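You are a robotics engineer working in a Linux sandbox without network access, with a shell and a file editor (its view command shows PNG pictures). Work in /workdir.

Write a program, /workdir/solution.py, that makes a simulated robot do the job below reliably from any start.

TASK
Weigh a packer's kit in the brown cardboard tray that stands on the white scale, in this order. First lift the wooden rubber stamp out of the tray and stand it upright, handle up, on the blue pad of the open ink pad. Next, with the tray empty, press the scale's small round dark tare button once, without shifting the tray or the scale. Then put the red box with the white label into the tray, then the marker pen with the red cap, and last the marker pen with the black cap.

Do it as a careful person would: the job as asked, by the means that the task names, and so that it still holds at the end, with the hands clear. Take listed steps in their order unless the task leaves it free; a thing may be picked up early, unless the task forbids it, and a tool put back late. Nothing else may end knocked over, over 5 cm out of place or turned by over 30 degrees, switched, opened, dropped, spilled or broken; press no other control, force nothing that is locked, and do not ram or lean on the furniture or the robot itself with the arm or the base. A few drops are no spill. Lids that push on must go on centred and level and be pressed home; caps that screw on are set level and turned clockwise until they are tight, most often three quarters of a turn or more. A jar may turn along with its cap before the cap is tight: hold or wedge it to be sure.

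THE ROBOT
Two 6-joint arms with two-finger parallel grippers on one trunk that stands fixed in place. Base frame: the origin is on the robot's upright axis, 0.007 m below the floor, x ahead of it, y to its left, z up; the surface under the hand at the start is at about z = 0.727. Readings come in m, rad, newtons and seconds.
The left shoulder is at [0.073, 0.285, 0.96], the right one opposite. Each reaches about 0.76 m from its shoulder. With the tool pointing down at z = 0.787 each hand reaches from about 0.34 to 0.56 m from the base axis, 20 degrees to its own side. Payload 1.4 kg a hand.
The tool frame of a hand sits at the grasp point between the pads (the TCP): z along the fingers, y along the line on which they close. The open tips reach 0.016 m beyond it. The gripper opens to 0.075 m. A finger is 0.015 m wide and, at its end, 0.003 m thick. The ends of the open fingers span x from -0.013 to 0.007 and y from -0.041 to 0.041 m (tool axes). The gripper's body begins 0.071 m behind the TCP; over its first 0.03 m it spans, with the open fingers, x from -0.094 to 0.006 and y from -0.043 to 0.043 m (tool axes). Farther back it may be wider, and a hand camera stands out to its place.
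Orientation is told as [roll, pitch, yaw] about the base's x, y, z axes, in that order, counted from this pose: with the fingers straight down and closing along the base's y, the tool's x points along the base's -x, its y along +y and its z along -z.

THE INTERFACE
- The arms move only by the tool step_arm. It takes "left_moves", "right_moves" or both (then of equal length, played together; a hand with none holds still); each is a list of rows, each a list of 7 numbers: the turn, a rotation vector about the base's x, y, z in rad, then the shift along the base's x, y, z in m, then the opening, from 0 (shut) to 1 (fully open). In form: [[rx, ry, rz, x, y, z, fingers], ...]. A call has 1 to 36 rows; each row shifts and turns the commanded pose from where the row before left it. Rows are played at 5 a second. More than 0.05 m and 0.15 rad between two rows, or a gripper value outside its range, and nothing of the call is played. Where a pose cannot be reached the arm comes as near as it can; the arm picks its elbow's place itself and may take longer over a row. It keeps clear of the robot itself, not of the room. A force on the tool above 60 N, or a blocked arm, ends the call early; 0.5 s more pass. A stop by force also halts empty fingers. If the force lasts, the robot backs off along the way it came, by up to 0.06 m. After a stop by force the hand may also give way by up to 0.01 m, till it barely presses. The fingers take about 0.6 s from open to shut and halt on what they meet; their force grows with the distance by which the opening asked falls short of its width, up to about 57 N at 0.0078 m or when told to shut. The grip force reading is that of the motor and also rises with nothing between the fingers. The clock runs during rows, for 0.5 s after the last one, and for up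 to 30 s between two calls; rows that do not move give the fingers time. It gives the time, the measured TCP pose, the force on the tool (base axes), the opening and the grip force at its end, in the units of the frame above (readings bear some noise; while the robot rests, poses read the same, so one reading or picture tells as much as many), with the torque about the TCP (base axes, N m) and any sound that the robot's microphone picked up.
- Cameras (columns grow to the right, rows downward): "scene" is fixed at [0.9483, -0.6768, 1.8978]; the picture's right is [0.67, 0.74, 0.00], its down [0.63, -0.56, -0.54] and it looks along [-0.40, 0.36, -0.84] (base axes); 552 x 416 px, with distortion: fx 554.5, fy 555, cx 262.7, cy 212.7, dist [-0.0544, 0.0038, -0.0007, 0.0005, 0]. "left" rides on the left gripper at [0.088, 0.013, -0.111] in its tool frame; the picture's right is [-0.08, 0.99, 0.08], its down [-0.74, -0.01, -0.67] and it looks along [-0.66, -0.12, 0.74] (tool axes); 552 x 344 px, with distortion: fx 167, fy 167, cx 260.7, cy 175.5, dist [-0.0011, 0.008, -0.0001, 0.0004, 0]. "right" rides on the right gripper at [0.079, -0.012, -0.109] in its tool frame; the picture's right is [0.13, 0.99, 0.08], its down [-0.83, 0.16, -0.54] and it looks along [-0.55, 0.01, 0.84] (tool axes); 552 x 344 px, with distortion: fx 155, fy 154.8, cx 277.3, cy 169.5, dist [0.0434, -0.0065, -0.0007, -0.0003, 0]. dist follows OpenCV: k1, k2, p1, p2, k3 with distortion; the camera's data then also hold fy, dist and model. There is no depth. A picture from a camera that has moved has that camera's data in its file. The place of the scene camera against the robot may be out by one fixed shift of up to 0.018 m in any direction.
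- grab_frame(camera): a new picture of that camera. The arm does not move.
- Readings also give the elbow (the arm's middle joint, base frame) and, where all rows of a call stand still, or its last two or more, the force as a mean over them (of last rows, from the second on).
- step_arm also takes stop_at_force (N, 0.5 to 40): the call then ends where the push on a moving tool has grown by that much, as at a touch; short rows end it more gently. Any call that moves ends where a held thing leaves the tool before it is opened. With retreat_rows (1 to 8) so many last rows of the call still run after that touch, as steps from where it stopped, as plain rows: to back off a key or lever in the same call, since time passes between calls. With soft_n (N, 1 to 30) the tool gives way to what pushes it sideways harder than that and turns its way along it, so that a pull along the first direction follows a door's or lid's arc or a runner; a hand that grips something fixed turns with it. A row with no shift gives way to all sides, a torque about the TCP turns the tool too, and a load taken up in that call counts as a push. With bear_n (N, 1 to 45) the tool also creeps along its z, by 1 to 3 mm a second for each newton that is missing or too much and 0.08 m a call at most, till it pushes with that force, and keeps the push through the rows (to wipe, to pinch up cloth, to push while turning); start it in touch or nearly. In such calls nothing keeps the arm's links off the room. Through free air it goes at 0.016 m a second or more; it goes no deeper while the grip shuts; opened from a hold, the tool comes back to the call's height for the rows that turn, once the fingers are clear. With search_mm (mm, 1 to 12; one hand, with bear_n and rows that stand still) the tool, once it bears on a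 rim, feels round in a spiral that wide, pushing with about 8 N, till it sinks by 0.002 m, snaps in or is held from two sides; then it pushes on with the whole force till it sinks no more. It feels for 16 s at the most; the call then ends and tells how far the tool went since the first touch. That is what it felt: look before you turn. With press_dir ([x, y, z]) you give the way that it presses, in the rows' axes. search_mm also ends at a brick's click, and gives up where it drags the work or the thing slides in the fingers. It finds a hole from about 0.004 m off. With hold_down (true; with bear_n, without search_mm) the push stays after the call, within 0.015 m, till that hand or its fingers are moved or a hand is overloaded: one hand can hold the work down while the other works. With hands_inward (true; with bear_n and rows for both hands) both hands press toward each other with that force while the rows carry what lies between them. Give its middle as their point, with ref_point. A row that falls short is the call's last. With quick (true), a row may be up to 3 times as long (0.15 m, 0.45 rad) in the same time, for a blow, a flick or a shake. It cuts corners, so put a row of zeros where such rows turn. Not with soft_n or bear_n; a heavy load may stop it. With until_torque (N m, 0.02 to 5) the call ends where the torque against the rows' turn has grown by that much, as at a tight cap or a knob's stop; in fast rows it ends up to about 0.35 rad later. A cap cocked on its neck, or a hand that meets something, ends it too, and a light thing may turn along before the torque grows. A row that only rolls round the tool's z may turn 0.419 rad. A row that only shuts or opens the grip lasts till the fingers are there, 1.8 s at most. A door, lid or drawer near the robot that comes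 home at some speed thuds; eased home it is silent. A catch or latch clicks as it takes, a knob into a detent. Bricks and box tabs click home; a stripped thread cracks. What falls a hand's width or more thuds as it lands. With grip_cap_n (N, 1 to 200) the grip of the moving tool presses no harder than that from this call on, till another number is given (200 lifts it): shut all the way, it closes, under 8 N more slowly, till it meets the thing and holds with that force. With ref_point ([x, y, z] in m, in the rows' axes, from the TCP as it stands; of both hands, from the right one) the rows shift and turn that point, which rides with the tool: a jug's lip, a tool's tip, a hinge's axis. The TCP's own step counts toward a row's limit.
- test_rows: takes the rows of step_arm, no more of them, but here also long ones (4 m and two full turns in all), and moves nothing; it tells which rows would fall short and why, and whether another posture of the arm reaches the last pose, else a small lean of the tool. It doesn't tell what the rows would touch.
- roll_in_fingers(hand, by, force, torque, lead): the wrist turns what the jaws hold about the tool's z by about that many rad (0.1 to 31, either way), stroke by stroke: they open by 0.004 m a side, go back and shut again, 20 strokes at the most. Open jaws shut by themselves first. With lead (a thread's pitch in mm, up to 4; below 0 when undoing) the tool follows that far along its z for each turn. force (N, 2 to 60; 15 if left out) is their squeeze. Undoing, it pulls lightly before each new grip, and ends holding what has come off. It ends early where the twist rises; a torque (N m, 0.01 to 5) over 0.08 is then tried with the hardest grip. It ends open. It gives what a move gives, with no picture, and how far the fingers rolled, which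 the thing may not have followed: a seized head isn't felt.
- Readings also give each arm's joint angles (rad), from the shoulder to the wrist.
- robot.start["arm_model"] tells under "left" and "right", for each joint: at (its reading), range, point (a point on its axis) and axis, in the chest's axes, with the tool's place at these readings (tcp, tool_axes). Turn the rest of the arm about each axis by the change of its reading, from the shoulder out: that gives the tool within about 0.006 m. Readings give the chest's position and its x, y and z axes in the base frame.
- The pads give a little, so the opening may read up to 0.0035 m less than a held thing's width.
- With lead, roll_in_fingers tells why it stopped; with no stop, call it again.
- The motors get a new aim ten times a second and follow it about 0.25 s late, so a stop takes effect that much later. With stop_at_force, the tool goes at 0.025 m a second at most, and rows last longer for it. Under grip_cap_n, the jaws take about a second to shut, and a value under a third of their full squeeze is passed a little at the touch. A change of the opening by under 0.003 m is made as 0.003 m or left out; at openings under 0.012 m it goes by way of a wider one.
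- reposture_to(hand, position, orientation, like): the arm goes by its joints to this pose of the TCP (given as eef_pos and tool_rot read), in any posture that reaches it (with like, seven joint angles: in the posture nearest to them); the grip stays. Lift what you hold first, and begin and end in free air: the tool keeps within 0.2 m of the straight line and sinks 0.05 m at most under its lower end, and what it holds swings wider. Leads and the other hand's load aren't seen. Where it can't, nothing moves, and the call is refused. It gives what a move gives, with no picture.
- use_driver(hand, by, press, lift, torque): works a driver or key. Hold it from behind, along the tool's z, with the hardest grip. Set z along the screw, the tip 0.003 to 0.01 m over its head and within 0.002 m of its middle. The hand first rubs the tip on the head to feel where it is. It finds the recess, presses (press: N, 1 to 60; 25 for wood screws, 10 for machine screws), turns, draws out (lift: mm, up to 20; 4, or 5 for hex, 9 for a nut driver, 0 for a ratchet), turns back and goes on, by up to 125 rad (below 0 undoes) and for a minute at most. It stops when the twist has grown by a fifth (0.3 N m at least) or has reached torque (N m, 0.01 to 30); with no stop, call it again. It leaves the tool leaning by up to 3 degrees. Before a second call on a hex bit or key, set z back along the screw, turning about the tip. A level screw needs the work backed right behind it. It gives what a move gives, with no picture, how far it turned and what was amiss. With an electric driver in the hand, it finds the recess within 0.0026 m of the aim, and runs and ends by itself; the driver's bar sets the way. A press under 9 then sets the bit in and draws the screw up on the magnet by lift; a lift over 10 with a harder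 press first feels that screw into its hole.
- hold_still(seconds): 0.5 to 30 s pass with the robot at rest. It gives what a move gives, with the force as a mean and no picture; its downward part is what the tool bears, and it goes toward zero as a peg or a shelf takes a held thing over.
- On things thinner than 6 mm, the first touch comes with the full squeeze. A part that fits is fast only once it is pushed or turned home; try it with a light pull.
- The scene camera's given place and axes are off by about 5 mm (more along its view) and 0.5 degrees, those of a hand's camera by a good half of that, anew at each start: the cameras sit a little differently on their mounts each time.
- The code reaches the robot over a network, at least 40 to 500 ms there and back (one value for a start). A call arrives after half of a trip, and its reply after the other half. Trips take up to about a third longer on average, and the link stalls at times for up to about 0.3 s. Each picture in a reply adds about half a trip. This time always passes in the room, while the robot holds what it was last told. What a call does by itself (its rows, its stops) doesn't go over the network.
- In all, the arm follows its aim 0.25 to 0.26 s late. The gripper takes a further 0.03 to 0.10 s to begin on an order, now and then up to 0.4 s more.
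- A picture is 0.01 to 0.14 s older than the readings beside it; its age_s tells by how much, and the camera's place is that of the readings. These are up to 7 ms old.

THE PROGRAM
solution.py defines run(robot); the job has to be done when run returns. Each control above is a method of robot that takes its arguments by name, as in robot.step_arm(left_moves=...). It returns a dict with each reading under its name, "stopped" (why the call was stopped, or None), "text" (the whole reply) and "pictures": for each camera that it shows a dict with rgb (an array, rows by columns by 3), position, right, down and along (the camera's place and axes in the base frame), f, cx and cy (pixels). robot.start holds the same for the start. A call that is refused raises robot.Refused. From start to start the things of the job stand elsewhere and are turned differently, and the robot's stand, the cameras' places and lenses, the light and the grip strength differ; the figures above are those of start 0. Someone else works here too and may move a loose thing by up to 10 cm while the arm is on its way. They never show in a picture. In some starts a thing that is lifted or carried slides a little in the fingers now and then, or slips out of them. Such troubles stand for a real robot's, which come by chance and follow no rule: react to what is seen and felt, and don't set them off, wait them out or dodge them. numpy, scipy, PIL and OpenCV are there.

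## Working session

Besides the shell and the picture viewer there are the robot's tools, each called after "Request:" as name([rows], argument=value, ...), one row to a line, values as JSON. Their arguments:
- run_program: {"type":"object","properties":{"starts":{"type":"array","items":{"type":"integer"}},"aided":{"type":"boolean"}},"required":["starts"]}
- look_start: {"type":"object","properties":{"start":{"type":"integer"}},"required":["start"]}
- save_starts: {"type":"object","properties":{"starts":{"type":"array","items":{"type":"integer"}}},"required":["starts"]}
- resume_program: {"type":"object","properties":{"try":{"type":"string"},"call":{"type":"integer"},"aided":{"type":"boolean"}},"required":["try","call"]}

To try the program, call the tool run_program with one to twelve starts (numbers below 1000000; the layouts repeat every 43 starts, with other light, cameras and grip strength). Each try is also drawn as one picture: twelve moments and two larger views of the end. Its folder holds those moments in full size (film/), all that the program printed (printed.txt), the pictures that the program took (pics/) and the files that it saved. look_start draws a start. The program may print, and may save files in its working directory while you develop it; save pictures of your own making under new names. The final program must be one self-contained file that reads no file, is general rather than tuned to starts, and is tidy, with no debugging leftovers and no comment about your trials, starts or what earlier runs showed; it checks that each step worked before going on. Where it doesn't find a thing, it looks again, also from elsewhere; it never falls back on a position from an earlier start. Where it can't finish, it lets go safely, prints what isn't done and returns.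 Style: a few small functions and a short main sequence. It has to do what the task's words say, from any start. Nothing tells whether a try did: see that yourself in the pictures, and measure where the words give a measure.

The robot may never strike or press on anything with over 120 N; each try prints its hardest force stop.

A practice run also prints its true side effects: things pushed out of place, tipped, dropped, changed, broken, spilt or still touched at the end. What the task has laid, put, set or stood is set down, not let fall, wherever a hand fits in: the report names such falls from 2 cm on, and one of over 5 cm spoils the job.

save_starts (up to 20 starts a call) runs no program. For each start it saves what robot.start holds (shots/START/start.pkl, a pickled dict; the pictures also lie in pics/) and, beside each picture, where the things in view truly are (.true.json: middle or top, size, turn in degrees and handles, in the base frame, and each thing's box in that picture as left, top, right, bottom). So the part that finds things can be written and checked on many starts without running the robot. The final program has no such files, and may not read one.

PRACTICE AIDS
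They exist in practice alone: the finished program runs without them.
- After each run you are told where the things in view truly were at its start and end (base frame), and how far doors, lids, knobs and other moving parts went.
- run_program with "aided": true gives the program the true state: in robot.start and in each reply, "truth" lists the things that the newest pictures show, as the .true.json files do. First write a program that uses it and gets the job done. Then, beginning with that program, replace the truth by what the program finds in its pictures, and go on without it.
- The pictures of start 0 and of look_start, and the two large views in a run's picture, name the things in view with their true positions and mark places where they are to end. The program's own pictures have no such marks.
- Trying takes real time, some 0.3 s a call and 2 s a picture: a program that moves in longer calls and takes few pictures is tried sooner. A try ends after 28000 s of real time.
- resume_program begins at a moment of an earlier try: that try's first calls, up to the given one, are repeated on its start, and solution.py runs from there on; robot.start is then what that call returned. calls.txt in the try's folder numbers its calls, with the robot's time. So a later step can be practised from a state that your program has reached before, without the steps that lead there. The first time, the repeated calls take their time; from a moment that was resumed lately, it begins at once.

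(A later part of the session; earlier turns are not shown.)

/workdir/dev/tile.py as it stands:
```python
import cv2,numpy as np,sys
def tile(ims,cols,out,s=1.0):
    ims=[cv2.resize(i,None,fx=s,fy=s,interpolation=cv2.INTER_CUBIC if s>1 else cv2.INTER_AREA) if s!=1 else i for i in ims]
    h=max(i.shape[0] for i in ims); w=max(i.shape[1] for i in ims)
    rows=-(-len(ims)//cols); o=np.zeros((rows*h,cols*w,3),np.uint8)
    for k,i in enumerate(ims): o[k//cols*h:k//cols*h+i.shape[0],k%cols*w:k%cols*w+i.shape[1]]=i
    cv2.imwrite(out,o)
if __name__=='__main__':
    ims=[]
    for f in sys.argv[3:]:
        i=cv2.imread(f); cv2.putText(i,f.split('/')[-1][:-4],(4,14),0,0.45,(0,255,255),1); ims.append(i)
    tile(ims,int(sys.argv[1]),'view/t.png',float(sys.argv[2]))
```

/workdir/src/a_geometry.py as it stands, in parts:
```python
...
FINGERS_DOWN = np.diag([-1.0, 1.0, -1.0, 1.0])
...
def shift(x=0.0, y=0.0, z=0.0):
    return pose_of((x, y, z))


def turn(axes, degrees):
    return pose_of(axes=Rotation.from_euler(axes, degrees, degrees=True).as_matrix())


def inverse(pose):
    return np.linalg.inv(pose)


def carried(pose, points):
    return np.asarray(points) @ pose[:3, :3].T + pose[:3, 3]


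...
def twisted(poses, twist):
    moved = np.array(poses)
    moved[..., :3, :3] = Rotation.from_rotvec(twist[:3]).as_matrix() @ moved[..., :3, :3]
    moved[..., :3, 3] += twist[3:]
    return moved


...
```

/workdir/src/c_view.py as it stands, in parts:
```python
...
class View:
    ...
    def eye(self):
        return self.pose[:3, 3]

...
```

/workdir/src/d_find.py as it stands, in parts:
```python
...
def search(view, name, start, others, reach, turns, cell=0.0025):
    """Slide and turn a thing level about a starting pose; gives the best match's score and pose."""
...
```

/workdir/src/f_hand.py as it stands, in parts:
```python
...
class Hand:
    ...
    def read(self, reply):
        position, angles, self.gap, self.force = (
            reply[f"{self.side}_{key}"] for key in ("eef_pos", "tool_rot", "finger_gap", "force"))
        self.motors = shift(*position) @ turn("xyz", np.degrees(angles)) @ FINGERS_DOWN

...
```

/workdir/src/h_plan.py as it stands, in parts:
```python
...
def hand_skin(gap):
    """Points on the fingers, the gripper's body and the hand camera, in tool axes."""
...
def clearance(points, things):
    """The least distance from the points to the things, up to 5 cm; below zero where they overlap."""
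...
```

```bash
cd /workdir; cat dev/tail.py dev/replay.py dev/calls.py dev/build.sh dev/ed.py
```

```text
# ======== development only
import pickle, time, traceback
np.set_printoptions(suppress=True, precision=3, linewidth=200)
def _tw(t): return '['+' '.join('%.1f'%v for v in np.multiply(t,[57.3]*3+[1000]*3))+']'
def _ps(p): return '(%.0f %.0f %.0f|%.0f %.0f %.0f)'%(*(p[:3,3]*1000),*Rotation.from_matrix(p[:3,:3]).as_euler('ZYX',degrees=True))
class _Rec:
    def __init__(s,robot): s.robot=robot; s.start=robot.start; s.log=[('start',None,robot.start)]; s.Refused=robot.Refused; s.n=0; s.t=0
    def __getattr__(s,k):
        def f(**a):
            r=getattr(s.robot,k)(**a); s.log.append((k,a,r)); s.n+=1; s.t=r.get('time_s',s.t)
            odd={k:v for k,v in r.items() if k=='heard' or 'reach' in k or (k=='stopped' and v)}
            if odd: print('   !',s.n,str(odd)[:260])
            return r
        return f
def _spy():
    g=globals()
    def wrap(owner,name,after):
        f=getattr(owner,name) if owner else g[name]
        def w(*a,**k):
            r=f(*a,**k); after(r,*a,**k); return r
        setattr(owner,name,w) if owner else g.update({name:w})
    M=[]
    wrap(Bench,'match',lambda r,b,view,hand,name,*a:M.append((r,view)))
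    def lk(r,b,hand,name,*a,**k):
        if not M: return
        best,view=max(M,key=lambda m:sum(m[0][0].values())+2*m[0][0][name])
        print(b.robot.n,'look',hand and hand.side,name,r,'hyp',[m[0] is best for m in M].index(True),'/',len(M),' '.join('%s%.2f'%(k[:3],v) for k,v in best[0].items() if v>0),_ps(b.things[name]),hand and 'err'+_tw(hand.error),*[_ps(p) for p in (hand.load.values() if hand else ())])
        if '_SHOW' in g: g['_SHOW'](b.robot.n,view,best[1])
        M.clear()
    wrap(Bench,'look',lk)
    wrap(Hand,'creep',lambda r,h,goal,tol=.0015,lee=.0015:(lee<.0016 or np.linalg.norm(twist_between(h.pose,goal)[3:])>tol+lee) and print(h.robot.n,'  crept',_tw(twist_between(h.pose,goal)),'F',h.force))
    wrap(Hand,'set_fingers',lambda r,h,*a,**k:print(h.robot.n,'  fingers',h.gap,'F',h.force,'t',h.robot.t))
    wrap(None,'best_grip',lambda r,b,n,p:print(b.robot.n,'PLAN',n,r and (r[0].side,_ps(r[1]),np.degrees(r[0].posture(b.things[n]@r[1])[0]).round())))
    wrap(Bench,'survey',lambda r,b,*a:print('survey',r,b.table,{n:_ps(p) for n,p in b.things.items()}))
_spy(); _run=run
def run(robot):
    rec=_Rec(robot); t0=time.process_time()
    if '_SHOW' not in globals():
        import builtins; F=open('trace.txt','w',buffering=1)
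        def pr(*a):
            builtins.print(*a,file=F)
            if isinstance(a[0],str) and not a[0].startswith(('survey','   !')): builtins.print(' '.join(map(str,a))[-300:])
        globals()['print']=pr
    try: _run(rec)
    except Exception: print(traceback.format_exc())
    finally:
        print('calls',rec.n,'robot time',rec.t,'cpu %.0f'%(time.process_time()-t0))
        if '_SHOW' not in globals(): pickle.dump(rec.log,open('log.pkl','wb'))
"""replay.py rundir [new] [call numbers to draw]: re-run a try's program on its logged replies"""
import sys,pickle,glob,numpy as np,cv2
sys.path.insert(0,'/workdir/dev')
from tile import tile
d=glob.glob('/workdir/runs/'+sys.argv[1])[-1]; L=pickle.load(open(d+'/log.pkl','rb')); want=[int(a) for a in sys.argv[2:] if a.isdigit()]
class R:
    Refused=type('Refused',(Exception,),{}); start=L[0][2]; i=0
    def __getattr__(s,k):
        def f(**a):
            s.i+=1
            if want and s.i>max(want): raise KeyboardInterrupt
            if k=='step_arm' and L[s.i][0]!=k: s.i-=1; return [l for l in L[:s.i+1] if l[0]==k][-1][2]
            while L[s.i][0]!=k: s.i+=1
            return L[s.i][2]
        return f
r=R(); ims=[]
def _SHOW(n,view,things):
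    if r.i in want:
        rgb=list(L[r.i][2]['pictures'].values())[0]['rgb']; s=1.5; im=cv2.resize(rgb[...,::-1],None,fx=s,fy=s,interpolation=cv2.INTER_CUBIC)
        for k in things:
            for u in view.project(G['visible_edges'](view,k,things)[0]): cv2.circle(im,tuple(np.round(((u+.5)*s-.5)*8).astype(int)),4,(0,255,0),-1,cv2.LINE_AA,3)
        cv2.putText(im,str(r.i),(4,18),0,.6,(0,255,255),2); ims.append(im)
src=''.join(open(f).read() for f in sorted(glob.glob('/workdir/src/*.py'))+['/workdir/dev/tail.py']) if 'new' in sys.argv else open(d+'/solution.py').read()
G={'_SHOW':_SHOW}; exec(compile(src,'sol','exec'),G)
try: G['run'](r)
except KeyboardInterrupt: pass
if ims: tile(ims,2,'/workdir/view/t.png')
import sys,pickle,glob,numpy as np
from scipy.spatial.transform import Rotation as R
np.set_printoptions(suppress=True,precision=1,linewidth=200,floatmode='fixed',sign=' ')
d=glob.glob('/workdir/runs/'+sys.argv[1])[-1]; L=pickle.load(open(d+'/log.pkl','rb')); last=L[0][2]; S=np.array([57.3]*3+[1000]*3)
for i,(k,a,r) in enumerate(l[:3] for l in L):
    if k=='step_arm':
        h='left' if 'left_moves' in a else 'right'; rows=np.array(a[h+'_moves'])
        got=np.r_[(R.from_euler('xyz',r[h+'_tool_rot'])*R.from_euler('xyz',last[h+'_tool_rot']).inv()).as_rotvec(),np.subtract(r[h+'_eef_pos'],last[h+'_eef_pos'])]
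        if int(sys.argv[2])<=i<=int(sys.argv[3]): print(i,h[0],len(rows),rows[:,:6].sum(0)*S,'got',got*S,'F',np.array(r[h+'_force']),r[h+'_finger_gap'],r['time_s'])
        last=r
    elif int(sys.argv[2])<=i<=int(sys.argv[3]): print(i,k,a)
#!/bin/bash
cd /workdir; if [ "$1" = final ]; then cat src/*.py > solution.py; else cat src/*.py dev/tail.py > solution.py; fi; python -m pyflakes solution.py 2>/dev/null; python -c "import solution"; rm -rf __pycache__
def sub(p,a,b):
    p='/workdir/'+p; s=open(p).read(); assert a in s,(p,a); open(p,'w').write(s.replace(a,b))
def between(p,a,b,new):
    p='/workdir/'+p; s=open(p).read(); i=s.index(a); j=s.index(b,i) if b else len(s); open(p,'w').write(s[:i]+new+s[j:])
```

```bash
cd /workdir; ls runs/010_start0; for s in 0 3 5; do echo == $s; tail -12 runs/010_start$s/trace.txt | cut -c1-260; done
```

```text
calls.txt
film
film.png
log.pkl
pics
printed.txt
solution.py
trace.txt
== 0
Traceback (most recent call last):
  File "solution.py", line 984, in run
    try: _run(rec)
         ~~~~^^^^^
  File "solution.py", line 933, in run
    press_tare(bench)
    ~~~~~~~~~~^^^^^^^
  File "solution.py", line 924, in press_tare
    raise Trouble("the tare button did not click")
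<run_path>.Trouble: the tare button did not click

calls 55 robot time 94.2 cpu 10
== 3
Traceback (most recent call last):
  File "solution.py", line 984, in run
    try: _run(rec)
         ~~~~^^^^^
  File "solution.py", line 933, in run
    press_tare(bench)
    ~~~~~~~~~~^^^^^^^
  File "solution.py", line 924, in press_tare
    raise Trouble("the tare button did not click")
<run_path>.Trouble: the tare button did not click

calls 56 robot time 91.1 cpu 7
== 5
Traceback (most recent call last):
  File "solution.py", line 984, in run
    try: _run(rec)
         ~~~~^^^^^
  File "solution.py", line 933, in run
    press_tare(bench)
    ~~~~~~~~~~^^^^^^^
  File "solution.py", line 924, in press_tare
    raise Trouble("the tare button did not click")
<run_path>.Trouble: the tare button did not click

calls 62 robot time 104.5 cpu 9
```

```bash
cd /workdir; for s in 0 3 5 6 8 1 2 4; do echo == $s; grep -E "scale|click|crept" runs/010_start$s/trace.txt | grep -v survey| grep -A4 "look.*scale" | cut -c1-200 | head -5; done; python dev/calls.py 010_start0 36 55;  python dev/calls.py 010_start3 38 56; python dev/calls.py 010_start5 44 62
```

```text
== 0
36 look right scale True hyp 0 / 1 tra0.97 ink0.68 box0.95 sca0.95 sta0.48 fin0.96 fin0.96 (421 -254 752|86 0 0) err[0.5 0.4 -3.6 -0.9 -6.3 9.1]
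41 look right scale True hyp 0 / 1 tra0.97 ink0.59 box0.90 sca0.95 sta0.38 fin0.74 fin0.85 (422 -252 752|86 0 0) err[0.5 1.0 -3.6 0.7 -4.5 8.9]
43   crept [-0.1 0.0 -0.2 0.1 0.2 -1.2] F [0.6, -0.2, 1.3]
    raise Trouble("the tare button did not click")
<run_path>.Trouble: the tare button did not click
== 3
36 look right scale True hyp 0 / 1 tra0.74 ink0.30 box0.90 red0.60 sca0.94 fin0.93 fin0.96 (383 38 735|98 0 -0) err[-2.8 -0.0 -2.6 4.8 -11.4 7.0]
40 look right scale True hyp 0 / 1 tra0.84 ink0.55 box0.87 red0.71 sca0.96 sta0.23 fin0.70 fin0.70 (384 38 735|98 0 0) err[-3.0 -0.0 -2.4 4.1 -10.7 6.0]
43   crept [0.1 -0.0 0.1 -0.0 0.4 -0.2] F [0.6, -0.7, 2.1]
    raise Trouble("the tare button did not click")
<run_path>.Trouble: the tare button did not click
== 5
40 look right scale True hyp 0 / 1 tra0.98 ink0.81 box0.89 bla0.45 sca0.95 sta0.02 fin0.95 fin0.96 (389 21 749|87 0 0) err[-0.6 0.6 0.9 -4.6 -12.5 21.0]
44 look right scale True hyp 0 / 1 tra0.93 ink0.67 box0.89 bla0.59 sca0.92 sta0.01 fin0.63 fin0.76 (389 21 749|87 0 0) err[-0.8 0.5 0.9 -3.8 -13.9 20.3]
47   crept [-0.3 0.1 -0.1 -0.1 -0.9 -0.3] F [0.6, -1.0, 2.0]
    raise Trouble("the tare button did not click")
<run_path>.Trouble: the tare button did not click
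== 6
77 look right scale True hyp 0 / 1 tra0.74 ink0.64 box0.93 red0.48 sca0.95 sta0.01 fin0.92 fin0.91 (434 -119 738|97 0 0) err[-1.8 -0.4 3.2 -1.2 -12.6 4.5]
81 look right scale True hyp 0 / 1 tra0.94 ink0.63 box0.72 red0.42 sca0.94 sta0.08 fin0.73 fin0.52 (434 -118 738|97 0 0) err[-1.7 -0.6 3.3 -1.8 -11.4 3.6]
83   crept [0.2 -0.2 0.1 0.8 0.2 -1.1] F [-3.1, -2.5, 2.2]
    raise Trouble("the tare button did not click")
<run_path>.Trouble: the tare button did not click
== 8
39 look left scale True hyp 0 / 1 tra0.93 ink0.72 box0.75 sca0.95 sta0.06 fin0.95 fin0.92 (429 52 759|86 0 0) err[1.6 0.9 3.0 -5.4 7.0 15.5]
43 look left scale True hyp 0 / 1 tra0.92 ink0.59 box0.64 sca0.93 sta0.00 fin0.78 fin0.77 (430 52 759|86 0 0) err[1.8 1.2 3.0 -4.9 7.4 15.3]
46   crept [-0.2 -0.2 -0.1 0.7 -0.6 1.0] F [-0.8, 0.6, 0.5]
    raise Trouble("the tare button did not click")
<run_path>.Trouble: the tare button did not click
== 1
38 look left scale True hyp 0 / 3 tra0.81 box0.62 red0.22 sca0.85 fin0.73 fin0.66 (336 36 751|80 0 0) err[1.8 -0.7 -0.5 -7.9 2.3 7.1]
42 look left scale True hyp 0 / 1 tra0.66 box0.00 red0.17 sca0.88 fin0.89 fin0.81 (335 37 751|81 0 0) err[1.9 -0.2 -0.3 -8.1 4.7 7.6]
45   crept [0.2 -0.1 0.2 -0.5 1.0 -0.4] F [-1.5, 1.8, 1.4]
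   ! 48 {'heard': 'click'}
71   crept [-0.1 -0.0 -0.1 -1.7 -0.1 -0.8] F [0.0, 0.5, 2.2]
== 2
36 look right scale True hyp 0 / 1 tra0.89 ink0.23 box0.86 sca0.94 fin0.80 fin0.96 (341 -13 752|101 -0 0) err[1.5 -1.5 2.4 0.6 -14.8 14.8]
40 look right scale True hyp 0 / 1 tra0.92 box0.81 sca0.93 fin0.58 fin0.54 (341 -13 752|101 0 0) err[1.5 -1.7 2.6 1.1 -14.5 14.1]
43   crept [0.1 -0.2 0.0 0.7 0.9 -0.1] F [-0.2, 0.7, 0.5]
   ! 47 {'heard': 'click'}
63   crept [-0.0 0.5 0.0 -1.3 1.3 -0.4] F [1.4, 0.3, -1.4]
== 4
39 look right scale True hyp 0 / 1 tra0.96 ink0.84 box0.95 red0.48 bla0.14 sca0.95 fin0.96 fin0.89 (456 -120 739|111 -0 0) err[-1.8 -0.5 -0.4 -1.5 10.8 9.6]
44 look right scale True hyp 0 / 1 tra0.98 ink0.66 box0.92 bla0.49 sca0.94 fin0.74 fin0.91 (455 -120 739|111 0 -0) err[-1.8 -0.3 -0.7 -0.7 9.1 10.1]
47   crept [0.1 0.0 0.1 0.5 -0.4 0.1] F [-0.2, -0.7, 1.7]
   ! 55 {'heard': 'click'}
70   crept [0.0 -0.1 0.2 0.1 0.4 0.1] F [-3.4, 1.5, 0.7]
36 grab_frame {'camera': 'right'}
37 r 5 [ 0.0  0.0  0.0  0.0  0.0  0.0] got [ 0.0  0.1 -0.0 -1.2 -0.1 -1.1] F [-0.2  1.2  0.6] 0.0 72.5
38 r 5 [ -0.8   0.6   1.1  -6.1  -4.7 -38.7] got [ -0.1   0.3   0.8  -4.6  -2.5 -37.8] F [-0.3  0.0  2.4] 0.0 74.2
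39 r 4 [ -0.4   0.4   0.3  -1.6  -1.3 -20.0] got [ -0.2   0.3   0.5  -1.9  -0.8 -20.2] F [-0.4 -0.4  2.1] 0.0 75.7
40 r 2 [-0.3 -0.0 -0.5  0.3 -0.3 -6.6] got [-0.4  0.2 -0.2  0.5 -0.6 -6.7] F [ 0.9 -0.1  1.3] 0.0 76.8
41 grab_frame {'camera': 'right'}
42 r 3 [  0.2  -0.8   0.4  -0.9  -0.0 -11.9] got [ -0.0  -0.7   0.1  -1.0  -0.7 -12.0] F [ 0.2  0.1  1.2] 0.0 78.5
43 r 2 [ 0.3 -0.1  0.2  0.2  2.2 -6.0] got [ 0.2 -0.1  0.2  0.1  0.6 -6.4] F [ 0.6 -0.2  1.3] 0.0 79.7
44 r 2 [ 0.0  0.0  0.0  0.0  0.0 -2.0] got [ 0.0  0.0  0.0  0.1  0.6 -1.2] F [-0.6 -0.5  1.9] 0.0 80.8
45 r 2 [ 0.0  0.0  0.0  0.0  0.0 -2.0] got [ 0.0  0.1 -0.0  0.0 -0.2 -0.9] F [-0.4  0.0  3.3] 0.0 81.9
46 r 2 [ 0.0  0.0  0.0  0.0  0.0 -2.0] got [ 0.1  0.1  0.1 -0.4  0.0 -0.9] F [ 1.0 -0.3  3.9] 0.0 83.0
47 r 2 [ 0.0  0.0  0.0  0.0  0.0 -2.0] got [ 0.0  0.0  0.1  0.1  0.8 -0.9] F [-1.8 -0.4  2.4] 0.0 84.0
48 r 2 [ 0.0  0.0  0.0  0.0  0.0 -2.0] got [ 0.1  0.1  0.0  0.0  0.1 -0.5] F [-0.3 -0.5  8.5] 0.0 85.2
49 r 2 [ 0.0  0.0  0.0  0.0  0.0 -2.0] got [-0.0 -0.1  0.0  0.3  0.0 -0.1] F [-2.1  1.0  9.8] 0.0 86.3
50 r 2 [ 0.0  0.0  0.0  0.0  0.0 -2.0] got [ 0.0  0.0  0.0  0.1  0.0 -0.2] F [-2.0 -0.3 11.3] 0.0 87.4
51 r 2 [ 0.0  0.0  0.0  0.0  0.0 -2.0] got [ 0.0  0.0  0.0  0.0  0.0 -0.2] F [-3.7  0.3 12.5] 0.0 88.4
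52 r 2 [ 0.0  0.0  0.0  0.0  0.0 -2.0] got [-0.1  0.1 -0.0 -0.2  0.0 -0.7] F [-3.3 -0.2 13.9] 0.0 89.5
53 r 2 [ 0.0  0.0  0.0  0.0  0.0 -2.0] got [ 0.0  0.0  0.0  0.0  0.0 -0.3] F [-4.1  0.4 16.5] 0.0 90.6
54 r 8 [ 0.0 -1.6  0.0  7.3  0.2 66.3] got [-0.1 -0.5  0.1  1.1 -0.2 46.2] F [-0.5  0.4 -3.1] 0.0 92.9
55 r 3 [ 0.1  0.5 -0.2 -1.1  0.1 13.8] got [ 0.0  0.4 -0.3 -0.7  0.3 14.3] F [ 0.6 -0.4 -2.6] 0.0 94.2
38 r 5 [ -0.3  -1.3   0.0  -4.4  -2.0 -35.5] got [ -0.5  -1.3   0.3  -3.6   0.2 -33.9] F [ 0.3 -1.7  0.6] 0.0002 70.9
39 r 4 [  0.9   0.3  -0.5   0.4  -0.4 -19.9] got [  0.8  -0.0  -0.4   0.2   0.1 -19.5] F [ 0.0 -0.4  1.6] 0.0002 72.3
40 grab_frame {'camera': 'right'}
41 r 3 [  0.1   0.0  -0.5   0.9  -0.7 -12.8] got [  0.2  -0.0  -0.6   1.2  -1.2 -12.3] F [-0.3 -0.1  1.6] 0.0002 74.0
42 r 2 [-0.0  0.1  0.2 -1.6  1.5 -6.0] got [-0.1  0.2  0.1 -1.0  0.2 -6.4] F [-1.3 -1.1  1.4] 0.0002 75.0
43 r 2 [ 0.1 -0.0 -0.1  0.5  0.5 -2.9] got [-0.0 -0.0 -0.1  0.4  0.2 -2.7] F [ 0.6 -0.7  2.1] 0.0002 76.0
44 r 2 [ 0.0  0.0  0.0  0.0  0.0 -2.0] got [ 0.0  0.0  0.0 -0.2 -0.2 -0.8] F [-1.2 -1.1  2.4] 0.0002 77.1
45 r 2 [ 0.0  0.0  0.0  0.0  0.0 -2.0] got [-0.0  0.0  0.1 -0.6  0.3 -0.9] F [-1.3 -1.1  3.9] 0.0 78.1
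46 r 2 [ 0.0  0.0  0.0  0.0  0.0 -2.0] got [ 0.1  0.1  0.0  0.0  0.0  0.0] F [-1.6 -2.0  3.2] 0.0 79.1
47 r 2 [ 0.0  0.0  0.0  0.0  0.0 -2.0] got [-0.0  0.0 -0.1  0.1  0.1 -0.4] F [-1.5 -1.6  3.3] 0.0 80.2
48 r 2 [ 0.0  0.0  0.0  0.0  0.0 -2.0] got [ 0.0  0.0  0.1 -0.3  0.6 -0.2] F [-1.8 -0.8  7.3] 0.0 81.2
49 r 2 [ 0.0  0.0  0.0  0.0  0.0 -2.0] got [ 0.1 -0.1 -0.1  0.4 -0.1 -0.2] F [-0.6 -0.1  8.2] 0.0 82.3
50 r 2 [ 0.0  0.0  0.0  0.0  0.0 -2.0] got [ 0.0  0.0  0.0  0.1  0.0 -0.2] F [-2.5 -1.8  8.4] 0.0 83.3
51 r 2 [ 0.0  0.0  0.0  0.0  0.0 -2.0] got [ 0.0  0.0  0.0  0.4  0.0 -0.2] F [-2.3 -3.4 10.0] 0.0 84.3
52 r 2 [ 0.0  0.0  0.0  0.0  0.0 -2.0] got [ 0.0  0.0  0.0  0.0  0.2 -0.1] F [-3.3 -3.7 11.7] 0.0 85.4
53 r 2 [ 0.0  0.0  0.0  0.0  0.0 -2.0] got [ 0.0  0.0  0.0  0.1  0.1 -0.2] F [-4.0 -3.0 11.2] 0.0 86.4
54 r 2 [ 0.0  0.0  0.0  0.0  0.0 -2.0] got [-0.0 -0.2 -0.1  0.4  0.1 -0.3] F [-2.8 -2.7 15.5] 0.0 87.5
55 r 8 [ 1.2 -1.0  0.0  4.5  5.3 68.9] got [ 0.1  0.1  0.1 -0.5 -0.3 39.6] F [-0.1  0.1 -2.4] 0.0002 89.7
56 r 4 [-0.2 -0.3 -0.1  0.9 -0.1 20.3] got [-0.1  0.1 -0.0  1.7  0.5 20.5] F [-1.3  0.1 -1.5] 0.0002 91.1
44 grab_frame {'camera': 'right'}
45 r 3 [  0.1   0.1  -0.0  -0.9   1.2 -13.6] got [ -0.1   0.0   0.1  -0.9   0.3 -14.2] F [ 0.2 -0.1  0.5] 0.0 83.5
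46 r 2 [ 0.1  0.1 -0.1  0.0  0.8 -6.0] got [-0.1  0.1 -0.0 -0.1  0.1 -6.3] F [ 1.3 -0.4  1.4] 0.0 84.7
47 r 2 [ 0.2 -0.1 -0.1  0.2  0.6 -2.3] got [ 0.5 -0.2  0.0  0.2  1.6 -2.0] F [ 0.6 -1.0  2.0] 0.0 85.8
48 r 2 [ 0.0  0.0  0.0  0.0  0.0 -2.0] got [ 0.0  0.0  0.0  0.0 -0.1 -1.3] F [-0.3 -0.6  2.5] 0.0 86.9
49 r 2 [ 0.0  0.0  0.0  0.0  0.0 -2.0] got [ 0.1  0.1  0.0 -0.2  0.2 -0.2] F [-0.3 -0.9  3.4] 0.0 88.1
50 r 2 [ 0.0  0.0  0.0  0.0  0.0 -2.0] got [ 0.2  0.0  0.1 -0.3  1.0 -0.7] F [ 0.9  1.2  3.8] 0.0 89.2
51 r 2 [ 0.0  0.0  0.0  0.0  0.0 -2.0] got [ 0.1  0.2 -0.1 -0.5  1.1 -0.3] F [ 0.4 -0.9  2.8] 0.0 90.3
52 r 2 [ 0.0  0.0  0.0  0.0  0.0 -2.0] got [ 0.2 -0.0 -0.1  0.1  0.9 -0.6] F [-1.5 -1.0  5.8] 0.0 91.5
53 r 2 [ 0.0  0.0  0.0  0.0  0.0 -2.0] got [ 0.0  0.1 -0.1 -0.2  0.5 -0.3] F [-0.2 -1.5  3.7] 0.0 92.6
54 r 2 [ 0.0  0.0  0.0  0.0  0.0 -2.0] got [ 0.1  0.1  0.1 -0.1  0.3 -0.5] F [-2.0 -1.7  7.5] 0.0 93.8
55 r 2 [ 0.0  0.0  0.0  0.0  0.0 -2.0] got [ 0.0  0.0  0.0  0.0  0.0 -0.1] F [-1.3 -1.3  9.0] 0.0 94.9
56 r 2 [ 0.0  0.0  0.0  0.0  0.0 -2.0] got [ 0.0 -0.1 -0.1  0.2  0.2 -0.4] F [-1.5 -1.5 10.5] 0.0 96.1
57 r 2 [ 0.0  0.0  0.0  0.0  0.0 -2.0] got [ 0.0  0.0  0.0  0.1  0.1 -0.1] F [-2.2 -1.3 11.1] 0.0 97.2
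58 r 2 [ 0.0  0.0  0.0  0.0  0.0 -2.0] got [ 0.0  0.0  0.0  0.1  0.0 -0.2] F [-2.4 -3.3 12.4] 0.0 98.3
59 r 2 [ 0.0  0.0  0.0  0.0  0.0 -2.0] got [ 0.0  0.0  0.0  0.1  0.1 -0.1] F [-2.5 -3.4 13.5] 0.0 99.5
60 r 2 [ 0.0  0.0  0.0  0.0  0.0 -2.0] got [ 0.1 -0.0  0.0  0.1  0.1 -0.2] F [-4.1 -3.0 15.1] 0.0002 100.6
61 r 7 [ 1.1 -1.0  0.0  4.9  5.3 69.2] got [-0.2  0.1 -0.0 -0.8 -1.7 38.1] F [ 0.4  0.1 -2.1] 0.0 103.0
62 r 4 [ 0.2 -0.1  0.0  0.7  1.8 21.9] got [  0.0   0.1   0.0   1.0   1.3  21.2] F [ 1.0  1.1 -2.2] 0.0 104.5
```

```bash
cd /workdir; export OMP_NUM_THREADS=1 OPENBLAS_NUM_THREADS=1; python dev/replay.py 010_start3 36 40 | tail -2; cp view/t.png view/a.png; python dev/replay.py 010_start5 40 44 | tail -2; python -c "
import cv2,numpy as np
cv2.imwrite('view/t.png',np.vstack([cv2.imread('view/a.png'),cv2.imread('view/t.png')]))"; ls runs/010_start3/film; cat runs/010_start3/printed.txt | tail -30
```

```text
40 look right scale True hyp 0 / 1 tra0.84 ink0.55 box0.87 red0.71 sca0.96 sta0.23 fin0.70 fin0.70 (384 38 735|98 0 0) err[-3.0 -0.0 -2.4 4.1 -10.7 6.0]
calls 40 robot time 72.3 cpu 7
44 look right scale True hyp 0 / 1 tra0.93 ink0.67 box0.89 bla0.59 sca0.92 sta0.01 fin0.63 fin0.76 (389 21 749|87 0 0) err[-0.8 0.5 0.9 -3.8 -13.9 20.3]
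calls 44 robot time 81.6 cpu 9
00_0s.png
01_9s.png
02_15s.png
03_27s.png
04_33s.png
05_45s.png
06_50s.png
07_63s.png
08_69s.png
09_80s.png
10_85s.png
11_91s.png
"solution.py", line 984, in run
    try: _run(rec)
         ~~~~^^^^^
  File "solution.py", line 933, in run
    press_tare(bench)
    ~~~~~~~~~~^^^^^^^
  File "solution.py", line 924, in press_tare
    raise Trouble("the tare button did not click")
<run_path>.Trouble: the tare button did not click

calls 56 robot time 91.1 cpu 7
```

View /workdir/view/t.png

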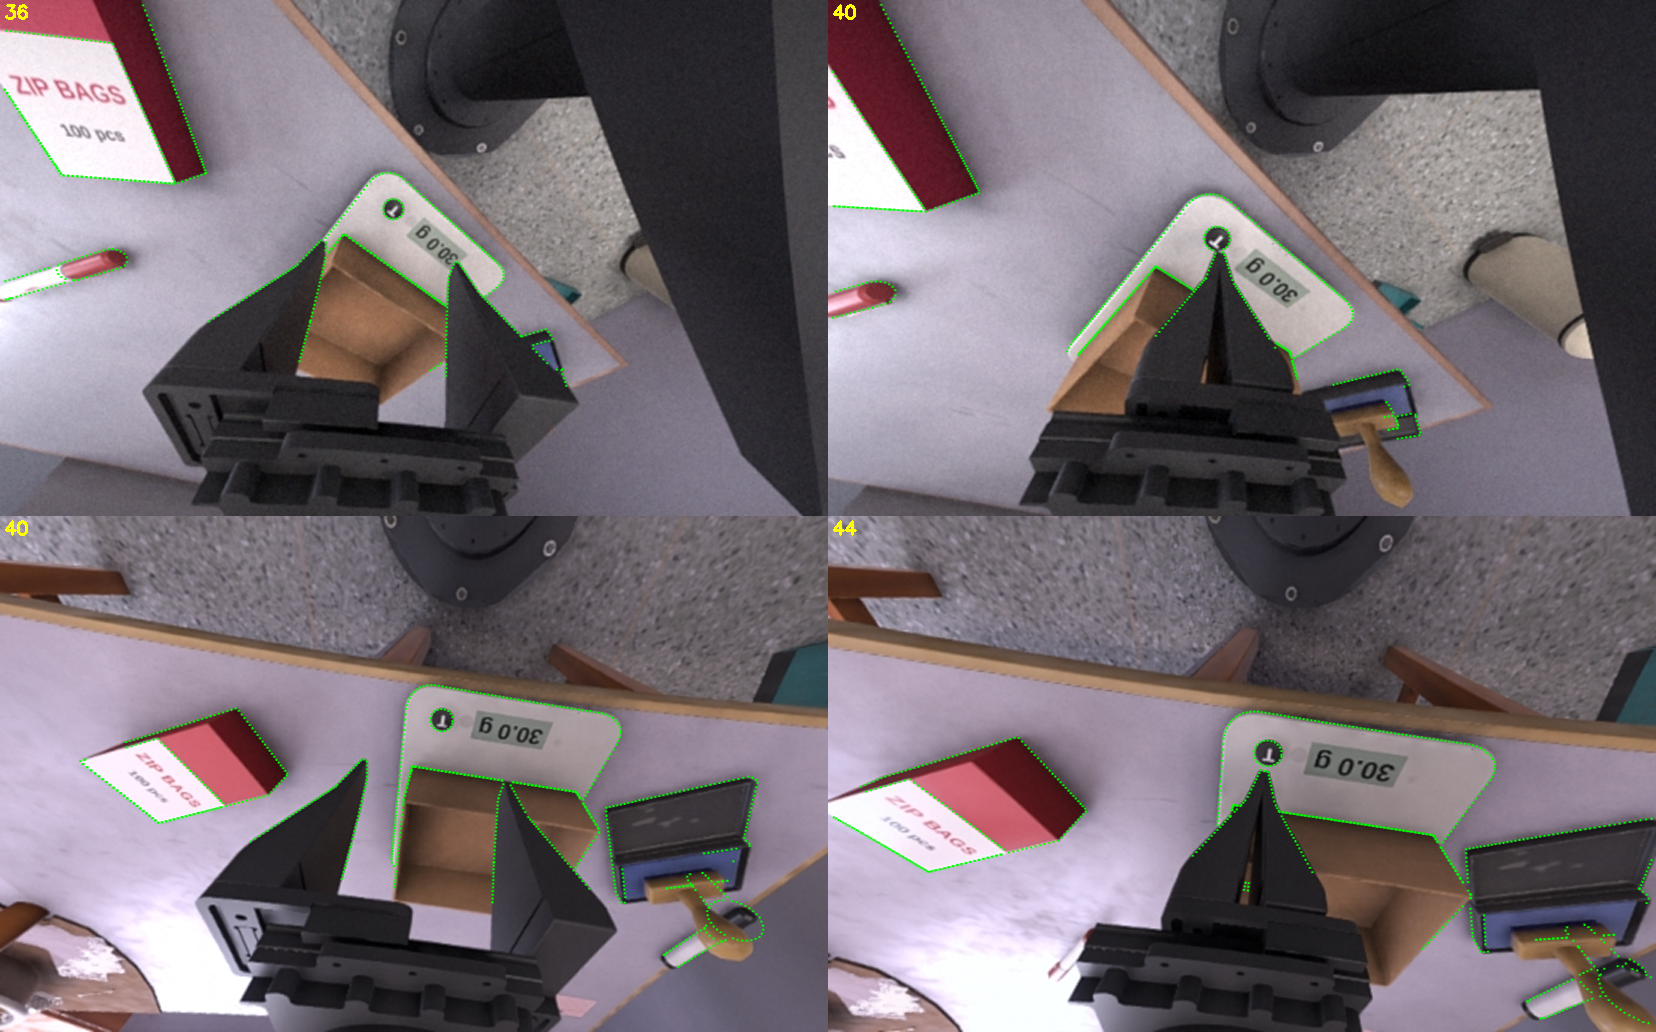

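```bash
cd /workdir; export OMP_NUM_THREADS=1 OPENBLAS_NUM_THREADS=1; cat > /tmp/b.py <<'E'
import sys,re,pickle,glob,numpy as np
exec(''.join(open(f).read() for f in sorted(glob.glob('/workdir/src/*.py'))))
np.set_printoptions(suppress=True,precision=1)
for s in (0,3,5,6,8,1,2,4):
    d='/workdir/runs/010_start%d'%s; L=pickle.load(open(d+'/log.pkl','rb'))
    l=[l for l in open(d+'/trace.txt') if re.search('look \w+ scale',l)][-1]
    n=int(l.split()[0]); side=l.split()[2]
    p=[float(v) for v in re.findall(r'-?\d+',l[l.index('('):l.index(')')])]
    e=np.array([float(v) for v in l[l.index('err[')+4:l.index(']')].split()])/([57.3]*3+[1000]*3)
    sc=shift(*np.array(p[:3])/1000)@turn('z',p[3])
    k=n+1; best=None
    while L[k][0]=='step_arm' and k<len(L)-1:
        r=L[k][2]
        if best is None or r[side+'_eef_pos'][2]<best[side+'_eef_pos'][2]: best=r
        k+=1
    m=twisted(shift(*best[side+'_eef_pos'])@turn('xyz',np.degrees(best[side+'_tool_rot']))@FINGERS_DOWN,e)
    loc=inverse(sc)@m
    print(s,'tip vs button',(carried(loc,(0,0,.016))-(-.056,.112,0))*1000,'ypr',Rotation.from_matrix((loc@FINGERS_DOWN)[:3,:3]).as_euler('ZYX',degrees=True),'tray clear %.1f'%(1000*clearance(carried(loc,hand_skin(0)),{'tray':np.eye(4)})))
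E
python /tmp/b.py
```

```text
0 tip vs button [1.4 0.7 2. ] ypr [-89.7   0.3   0.2] tray clear 4.6
3 tip vs button [ 0.9 -0.2  4.1] ypr [-60.3  -0.   -0. ] tray clear 2.4
5 tip vs button [5.6 0.7 2.3] ypr [-90.    0.3   1.1] tray clear 4.7
6 tip vs button [-0.9  1.   2.3] ypr [-75.3   0.4  -0.2] tray clear 2.6
8 tip vs button [-2.9 -1.   1.9] ypr [-89.6  -0.1  -0.4] tray clear 3.3
1 tip vs button [-0.8 -0.4  4.8] ypr [-150.5   -0.2  -10.1] tray clear 7.1
2 tip vs button [-0.5  0.1  1.9] ypr [-29.7   0.1   0.1] tray clear 6.6
4 tip vs button [ 0.2 -2.2  1.6] ypr [-104.8    0.1    0.1] tray clear -0.3/tmp/b.py:6: SyntaxWarning: invalid escape sequence '\w'
  l=[l for l in open(d+'/trace.txt') if re.search('look \w+ scale',l)][-1]
```

```bash
cd /workdir; sed -n '/PLAN box/,$p' runs/010_start2/trace.txt | cut -c1-200 | head -50; python dev/calls.py 010_start2 52 72
```

```text
48 PLAN box ('right', '(0 0 21|-90 0 180)', array([ 15.,  -2.,  -1., -19.]))
50 look right box True hyp 1 / 3 tra0.94 ink0.26 box0.89 bla0.84 sca0.93 fin0.96 fin0.93 (320 -326 751|-92 -0 0) err[0.7 -2.9 2.4 1.8 -18.4 16.7]
50 PLAN box ('right', '(0 0 21|-90 0 180)', array([-2., -3., -1., -3.]))
52 look right box True hyp 2 / 3 tra0.98 box0.85 sca0.90 fin0.96 fin0.96 (320 -327 751|-92 -0 -0) err[0.7 -2.8 2.4 3.9 -20.9 16.1]
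55 look right box True hyp 0 / 1 tra0.98 box0.86 sca0.91 fin0.95 fin0.96 (320 -327 751|-92 0 0) err[0.7 -2.5 2.2 4.5 -22.1 16.3]
63   crept [-0.0 0.5 0.0 -1.3 1.3 -0.4] F [1.4, 0.3, -1.4]
   ! 64 {'heard': 'crack'}
64   fingers 0.0623 F [2.6, -0.1, 0.1] t 117.8
box: the fingers missed the box
65   fingers 0.0751 F [0.5, 1.0, -2.2] t 119.8
69 look right box True hyp 9 / 10 tra0.84 box0.72 sca0.88 fin0.96 fin0.96 (323 -337 751|-92 0 0) err[-3.6 -3.1 2.2 3.1 -19.8 38.0]
69 PLAN box ('right', '(0 0 21|-90 0 180)', array([-6., -3.,  3.,  2.]))
71 look right box True hyp 0 / 10 tra0.78 box0.70 sca0.80 fin0.96 fin0.96 (320 -337 751|-92 -0 0) err[-3.6 -3.6 1.9 0.7 -21.8 39.2]
74 look right box True hyp 0 / 10 tra0.92 box0.71 sca0.89 fin0.95 fin0.94 (323 -335 751|-91 -0 0) err[-3.0 -3.0 2.4 5.3 -23.7 33.5]
77   crept [0.8 -0.2 -0.1 -0.2 1.9 -11.9] F [-0.6, 1.7, 11.0]
77   crept [0.8 -0.2 -0.1 -0.5 -9.1 -11.9] F [-0.6, 1.7, 11.0]
77   crept [11.8 -0.5 -0.2 -0.6 -14.9 -23.8] F [-0.6, 1.7, 11.0]
78   fingers 0.0448 F [2.3, 2.1, 13.0] t 150.7
box: the fingers missed the box
79   fingers 0.0598 F [-1.0, 1.5, 13.0] t 152.7
84 look right box True hyp 9 / 10 tra0.98 box0.58 sca0.92 fin0.96 fin0.96 (316 -335 751|-92 -0 0) err[0.9 -2.5 1.6 0.3 -19.2 16.0]
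84 PLAN box ('right', '(0 0 21|-90 0 180)', array([-3., -2., -1., -1.]))
86 look right box True hyp 1 / 10 tra0.82 box0.70 sca0.86 fin0.96 fin0.96 (317 -345 751|-92 0 0) err[-3.7 -3.7 1.3 -4.0 -17.3 40.2]
90 look right box True hyp 0 / 10 tra0.92 box0.70 sca0.88 fin0.94 fin0.95 (319 -340 751|-92 -0 0) err[-3.2 -3.1 2.0 1.2 -22.0 33.7]
94   crept [1.6 -0.0 -0.2 -1.2 4.4 -11.9] F [-0.1, 0.3, 9.8]
94   crept [1.6 -0.0 -0.2 -1.5 -6.6 -11.9] F [-0.1, 0.3, 9.8]
94   crept [12.6 -0.3 -0.2 -1.6 -12.4 -23.8] F [-0.1, 0.3, 9.8]
95   fingers 0.0596 F [-0.4, 0.5, 12.5] t 189.4
box: the fingers missed the box
96   fingers 0.0747 F [1.1, 0.2, 10.1] t 191.5
101 look right box True hyp 1 / 10 tra0.95 box0.63 sca0.89 fin0.95 fin0.96 (331 -348 751|-90 0 0) err[-2.4 -0.8 2.8 5.5 -19.9 36.4]
101 PLAN box ('right', '(0 0 21|-90 0 180)', array([-7., -1.,  2.,  4.]))
103 look right box True hyp 9 / 10 tra0.81 box0.53 sca0.85 fin0.96 fin0.96 (334 -344 751|-92 -0 0) err[-3.9 -4.3 1.0 -5.2 -20.0 40.2]
106 look right box True hyp 2 / 10 tra0.90 box0.71 sca0.88 fin0.96 fin0.94 (321 -346 773|-90 -0 -0) err[-7.1 -2.3 3.3 6.6 -24.8 56.0]
box: the box has moved
107   fingers 0.0745 F [0.1, -0.9, 1.9] t 216.4
111 look right box True hyp 2 / 10 tra0.75 box0.65 sca0.91 fin0.91 fin0.96 (313 -351 773|-93 0 0) err[-7.4 -6.0 0.7 -8.7 -21.1 65.5]
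111 PLAN box ('right', '(0 0 21|-90 0 180)', array([-9., -7.,  6.,  6.]))
113 look right box True hyp 1 / 10 tra0.77 box0.51 sca0.83 fin0.96 fin0.96 (335 -344 751|-92 -0 0) err[-3.7 -4.7 1.0 -3.8 -23.0 39.8]
113 PLAN box ('right', '(0 0 21|-90 0 180)', array([-6., -5.,  3.,  3.]))
115 look right box True hyp 0 / 10 tra0.82 box0.51 sca0.88 fin0.96 fin0.96 (333 -342 751|-93 -0 0) err[-4.2 -5.0 0.7 -4.3 -18.7 39.6]
118 look right box True hyp 2 / 10 tra0.88 box0.71 sca0.89 fin0.96 fin0.93 (323 -345 773|-90 -0 0) err[-7.3 -2.4 3.6 8.3 -22.2 56.0]
box: the box has moved
119   fingers 0.0745 F [-1.2, -0.1, 1.0] t 243.9
123 look right box True hyp 2 / 10 tra0.72 box0.71 sca0.87 fin0.96 fin0.96 (315 -352 773|-92 0 0) err[-6.8 -4.6 1.4 -3.2 -22.2 63.8]
123 PLAN box ('right', '(0 0 21|-90 0 180)', array([-9., -6.,  6.,  6.]))
125 look right box True hyp 2 / 10 tra0.64 box0.63 sca0.85 fin0.96 fin0.96 (316 -352 773|-92 -0 0) err[-6.9 -4.8 1.1 -4.8 -26.8 63.8]
128 look right box True hyp 0 / 10 tra0.70 box0.69 sca0.83 fin0.95 fin0.92 (326 -343 773|-90 -0 0) err[-7.8 -3.3 3.1 8.2 -24.2 57.6]
130   crept [1.3 0.2 0.2 -1.2 3.9 -16.9] F [-2.4, 0.6, 9.7]
130   crept [1.3 0.2 0.2 -1.2 -7.1 -16.9] F [-2.4, 0.6, 9.7]
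52 grab_frame {'camera': 'right'}
53 r 4 [ -0.5   1.5   1.0  -6.7   0.8 -32.2] got [ -0.4   0.9   1.0  -5.1  -1.1 -27.6] F [-1.4  0.0  1.9] 0.0751 102.8
54 r 3 [  0.1  -0.6  -0.5   1.2   1.7 -16.7] got [ -0.1  -0.9  -0.1   1.9   0.2 -16.8] F [ 0.5  0.2  2.0] 0.0751 104.2
55 grab_frame {'camera': 'right'}
56 r 4 [-11.0   0.2   0.2   1.0  10.9  -2.0] got [-10.7   0.6   0.0  -2.7   9.5  -3.8] F [-2.6 -1.9  0.6] 0.0751 106.5
57 r 3 [ -0.1   0.1   0.7   2.7   2.1 -11.9] got [ -0.2   0.3   0.3   1.9   2.8 -10.8] F [-3.8 -1.2  1.3] 0.0751 107.9
58 r 2 [ 0.1  0.5  0.2 -3.8 -1.9 -9.0] got [ 0.0  0.2  0.2  0.3 -0.7 -8.1] F [-1.0 -0.5  1.3] 0.0751 109.1
59 r 3 [  0.1  -1.2   0.1   2.5 -11.1   3.6] got [-0.0 -0.1  0.2 -0.4 -8.9 -0.8] F [ 2.0  1.1 -1.2] 0.0751 110.5
60 r 2 [ 0.2 -0.1 -0.1 -0.5 -1.8  0.2] got [-0.0 -0.2  0.1  0.2 -1.5  1.0] F [ 1.3  1.1 -1.2] 0.0751 111.7
61 r 4 [11.3  0.1 -0.1 -2.1 -5.7 -9.1] got [11.3 -0.8 -0.3 -0.4 -6.8 -6.7] F [-1.0  0.8  0.2] 0.0751 113.3
62 r 2 [-0.6  0.9 -0.3 -3.1  1.1 -9.0] got [-0.3  0.9  0.1 -3.5  0.7 -8.1] F [ 2.9 -0.2  0.6] 0.0751 114.4
63 r 2 [ 0.3 -2.1 -0.7  7.4 -0.9  7.2] got [ 0.0 -1.3 -0.4  4.4 -1.5  2.6] F [ 1.4  0.3 -1.4] 0.0751 115.6
64 r 5 [ 0.0  0.0  0.0  0.0  0.0  0.0] got [ 0.0  0.1 -0.3  0.0  0.1  0.5] F [ 2.6 -0.1  0.1] 0.0623 117.8
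65 r 5 [ 0.0  0.0  0.0  0.0  0.0  0.0] got [-0.0  0.0 -0.1  0.1  0.2  0.2] F [ 0.5  1.0 -2.2] 0.0751 119.8
66 r 3 [-0.0 -0.1 -0.0  1.9 -0.1 12.9] got [ 0.1 -0.5  0.2  1.3 -0.7 11.1] F [ 1.9  0.4 -3.3] 0.0751 121.2
67 r 3 [-0.3  0.5  0.1 -1.3  1.3 18.9] got [-0.0  0.9 -0.1 -3.5  0.7 19.1] F [-0.2 -0.1 -1.7] 0.0751 122.7
68 r 4 [ 0.0 -0.4 -0.1  2.2  0.0 29.8] got [-0.0 -0.2 -0.2  3.1  0.7 29.9] F [-0.4 -0.5 -2.2] 0.0751 124.3
69 grab_frame {'camera': 'right'}
70 r 8 [ 4.6  2.1  0.7 -1.8 -6.4 -8.2] got [ 3.9  1.0  0.8  1.7 -6.4 -3.8] F [ 0.0  0.8 -0.5] 0.0751 129.9
71 grab_frame {'camera': 'right'}
72 r 4 [  0.5   0.4  -0.5  -2.3   4.7 -28.7] got [  0.8   0.1  -0.4   0.3   3.6 -26.4] F [-2.6  0.3  1.9] 0.0751 134.6
```

```bash
cd /workdir; cat > /tmp/c.py <<'E'
import pickle,glob
for d in sorted(glob.glob('/workdir/runs/*')):
    try: L=pickle.load(open(d+'/log.pkl','rb'))
    except Exception: continue
    for i,l in enumerate(L):
        k,a,r=l[:3]
        if k=='step_arm' and 'grip_cap_n' in a:
            h='left' if 'left_moves' in a else 'right'
            if r[h+'_finger_gap']>0.04: print(d[-11:],i,a['grip_cap_n'],len(a[h+'_moves']),r[h+'_finger_gap'],r[h+'_grip_force'],r.get('heard'),[(x[2][h+'_finger_gap'],x[2][h+'_grip_force']) for x in L[i+1:i+5] if x[0]==k])
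L=pickle.load(open('/workdir/runs/010_start2/log.pkl','rb')); print(L[64][2]['text'])
E
python /tmp/c.py; export OMP_NUM_THREADS=1 OPENBLAS_NUM_THREADS=1; python dev/replay.py 010_start2 55 69 | tail -1
```

```text
/009_start7 91 15 5 0.0685 12.7 None [(0.0685, 12.0), (0.0685, 11.8), (0.0685, 12.9), (0.0685, 12.0)]
/010_start1 72 15 5 0.0684 12.7 None [(0.0684, 12.2), (0.0684, 12.3), (0.0684, 12.2)]
/010_start2 64 15 5 0.0623 8.5 crack [(0.0751, 0.1), (0.0751, 0.0), (0.0751, 0.1), (0.0751, 0.1)]
/010_start2 78 15 5 0.0448 9.1 None [(0.0598, 0.4), (0.0599, 0.1), (0.0598, 0.0), (0.0598, 0.0)]
/010_start2 95 15 5 0.0596 9.3 None [(0.0747, 1.2), (0.0745, 0.0), (0.0745, 0.2), (0.0745, 0.0)]
/010_start2 131 15 5 0.0594 10.1 None [(0.0745, 0.4), (0.0743, 0.1), (0.0743, 0.1), (0.0743, 0.0)]
/010_start2 150 15 5 0.058 10.0 None [(0.0725, 0.1), (0.0727, 0.0), (0.0727, 0.1), (0.0727, 0.1)]
/010_start4 71 15 5 0.0688 11.0 None [(0.0688, 11.3), (0.0688, 11.2), (0.0688, 10.6)]
time_s: 117.8
left_eef_pos: [0.2937, 0.4758, 0.9689]
left_tool_rot: [0.014, 0.043, -0.006]
left_force: [0.7, -0.6, 1.2]
left_mean force: [1.07, -0.05, 1.54]
left_wrist_torque: [-0.03, 0.04, 0.03]
left_finger_gap: 0.0547
left_grip_force: 0.0
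left_joint angles: [-0.546, 0.243, 0.0, 1.606, 1.325, 1.606, -0.552]
left_elbow: [0.1311, 0.343, 1.2161]
right_eef_pos: [0.3171, -0.3132, 0.7562]
right_tool_rot: [-0.014, 0.037, -0.077]
right_force: [2.6, -0.1, 0.1]
right_mean force: [1.07, 0.44, -0.17]
right_wrist_torque: [0.14, 0.07, 0.0]
right_finger_gap: 0.0623
right_grip_force: 8.5
right_joint angles: [-0.047, 0.515, 0.0, 2.18, 0.483, 1.583, 0.03]
right_elbow: [0.21, -0.3072, 1.19]
right joints allow a turn about the tool's z of: [2.094, -2.094]
chest position: [-0.0001, -0.0, 0.96]
chest axes: [[1.0, 0.0, 0.0], [0.0, 1.0, 0.0], [0.0, 0.0, 1.0]]
heard: crack
calls 69 robot time 124.3 cpu 14
```

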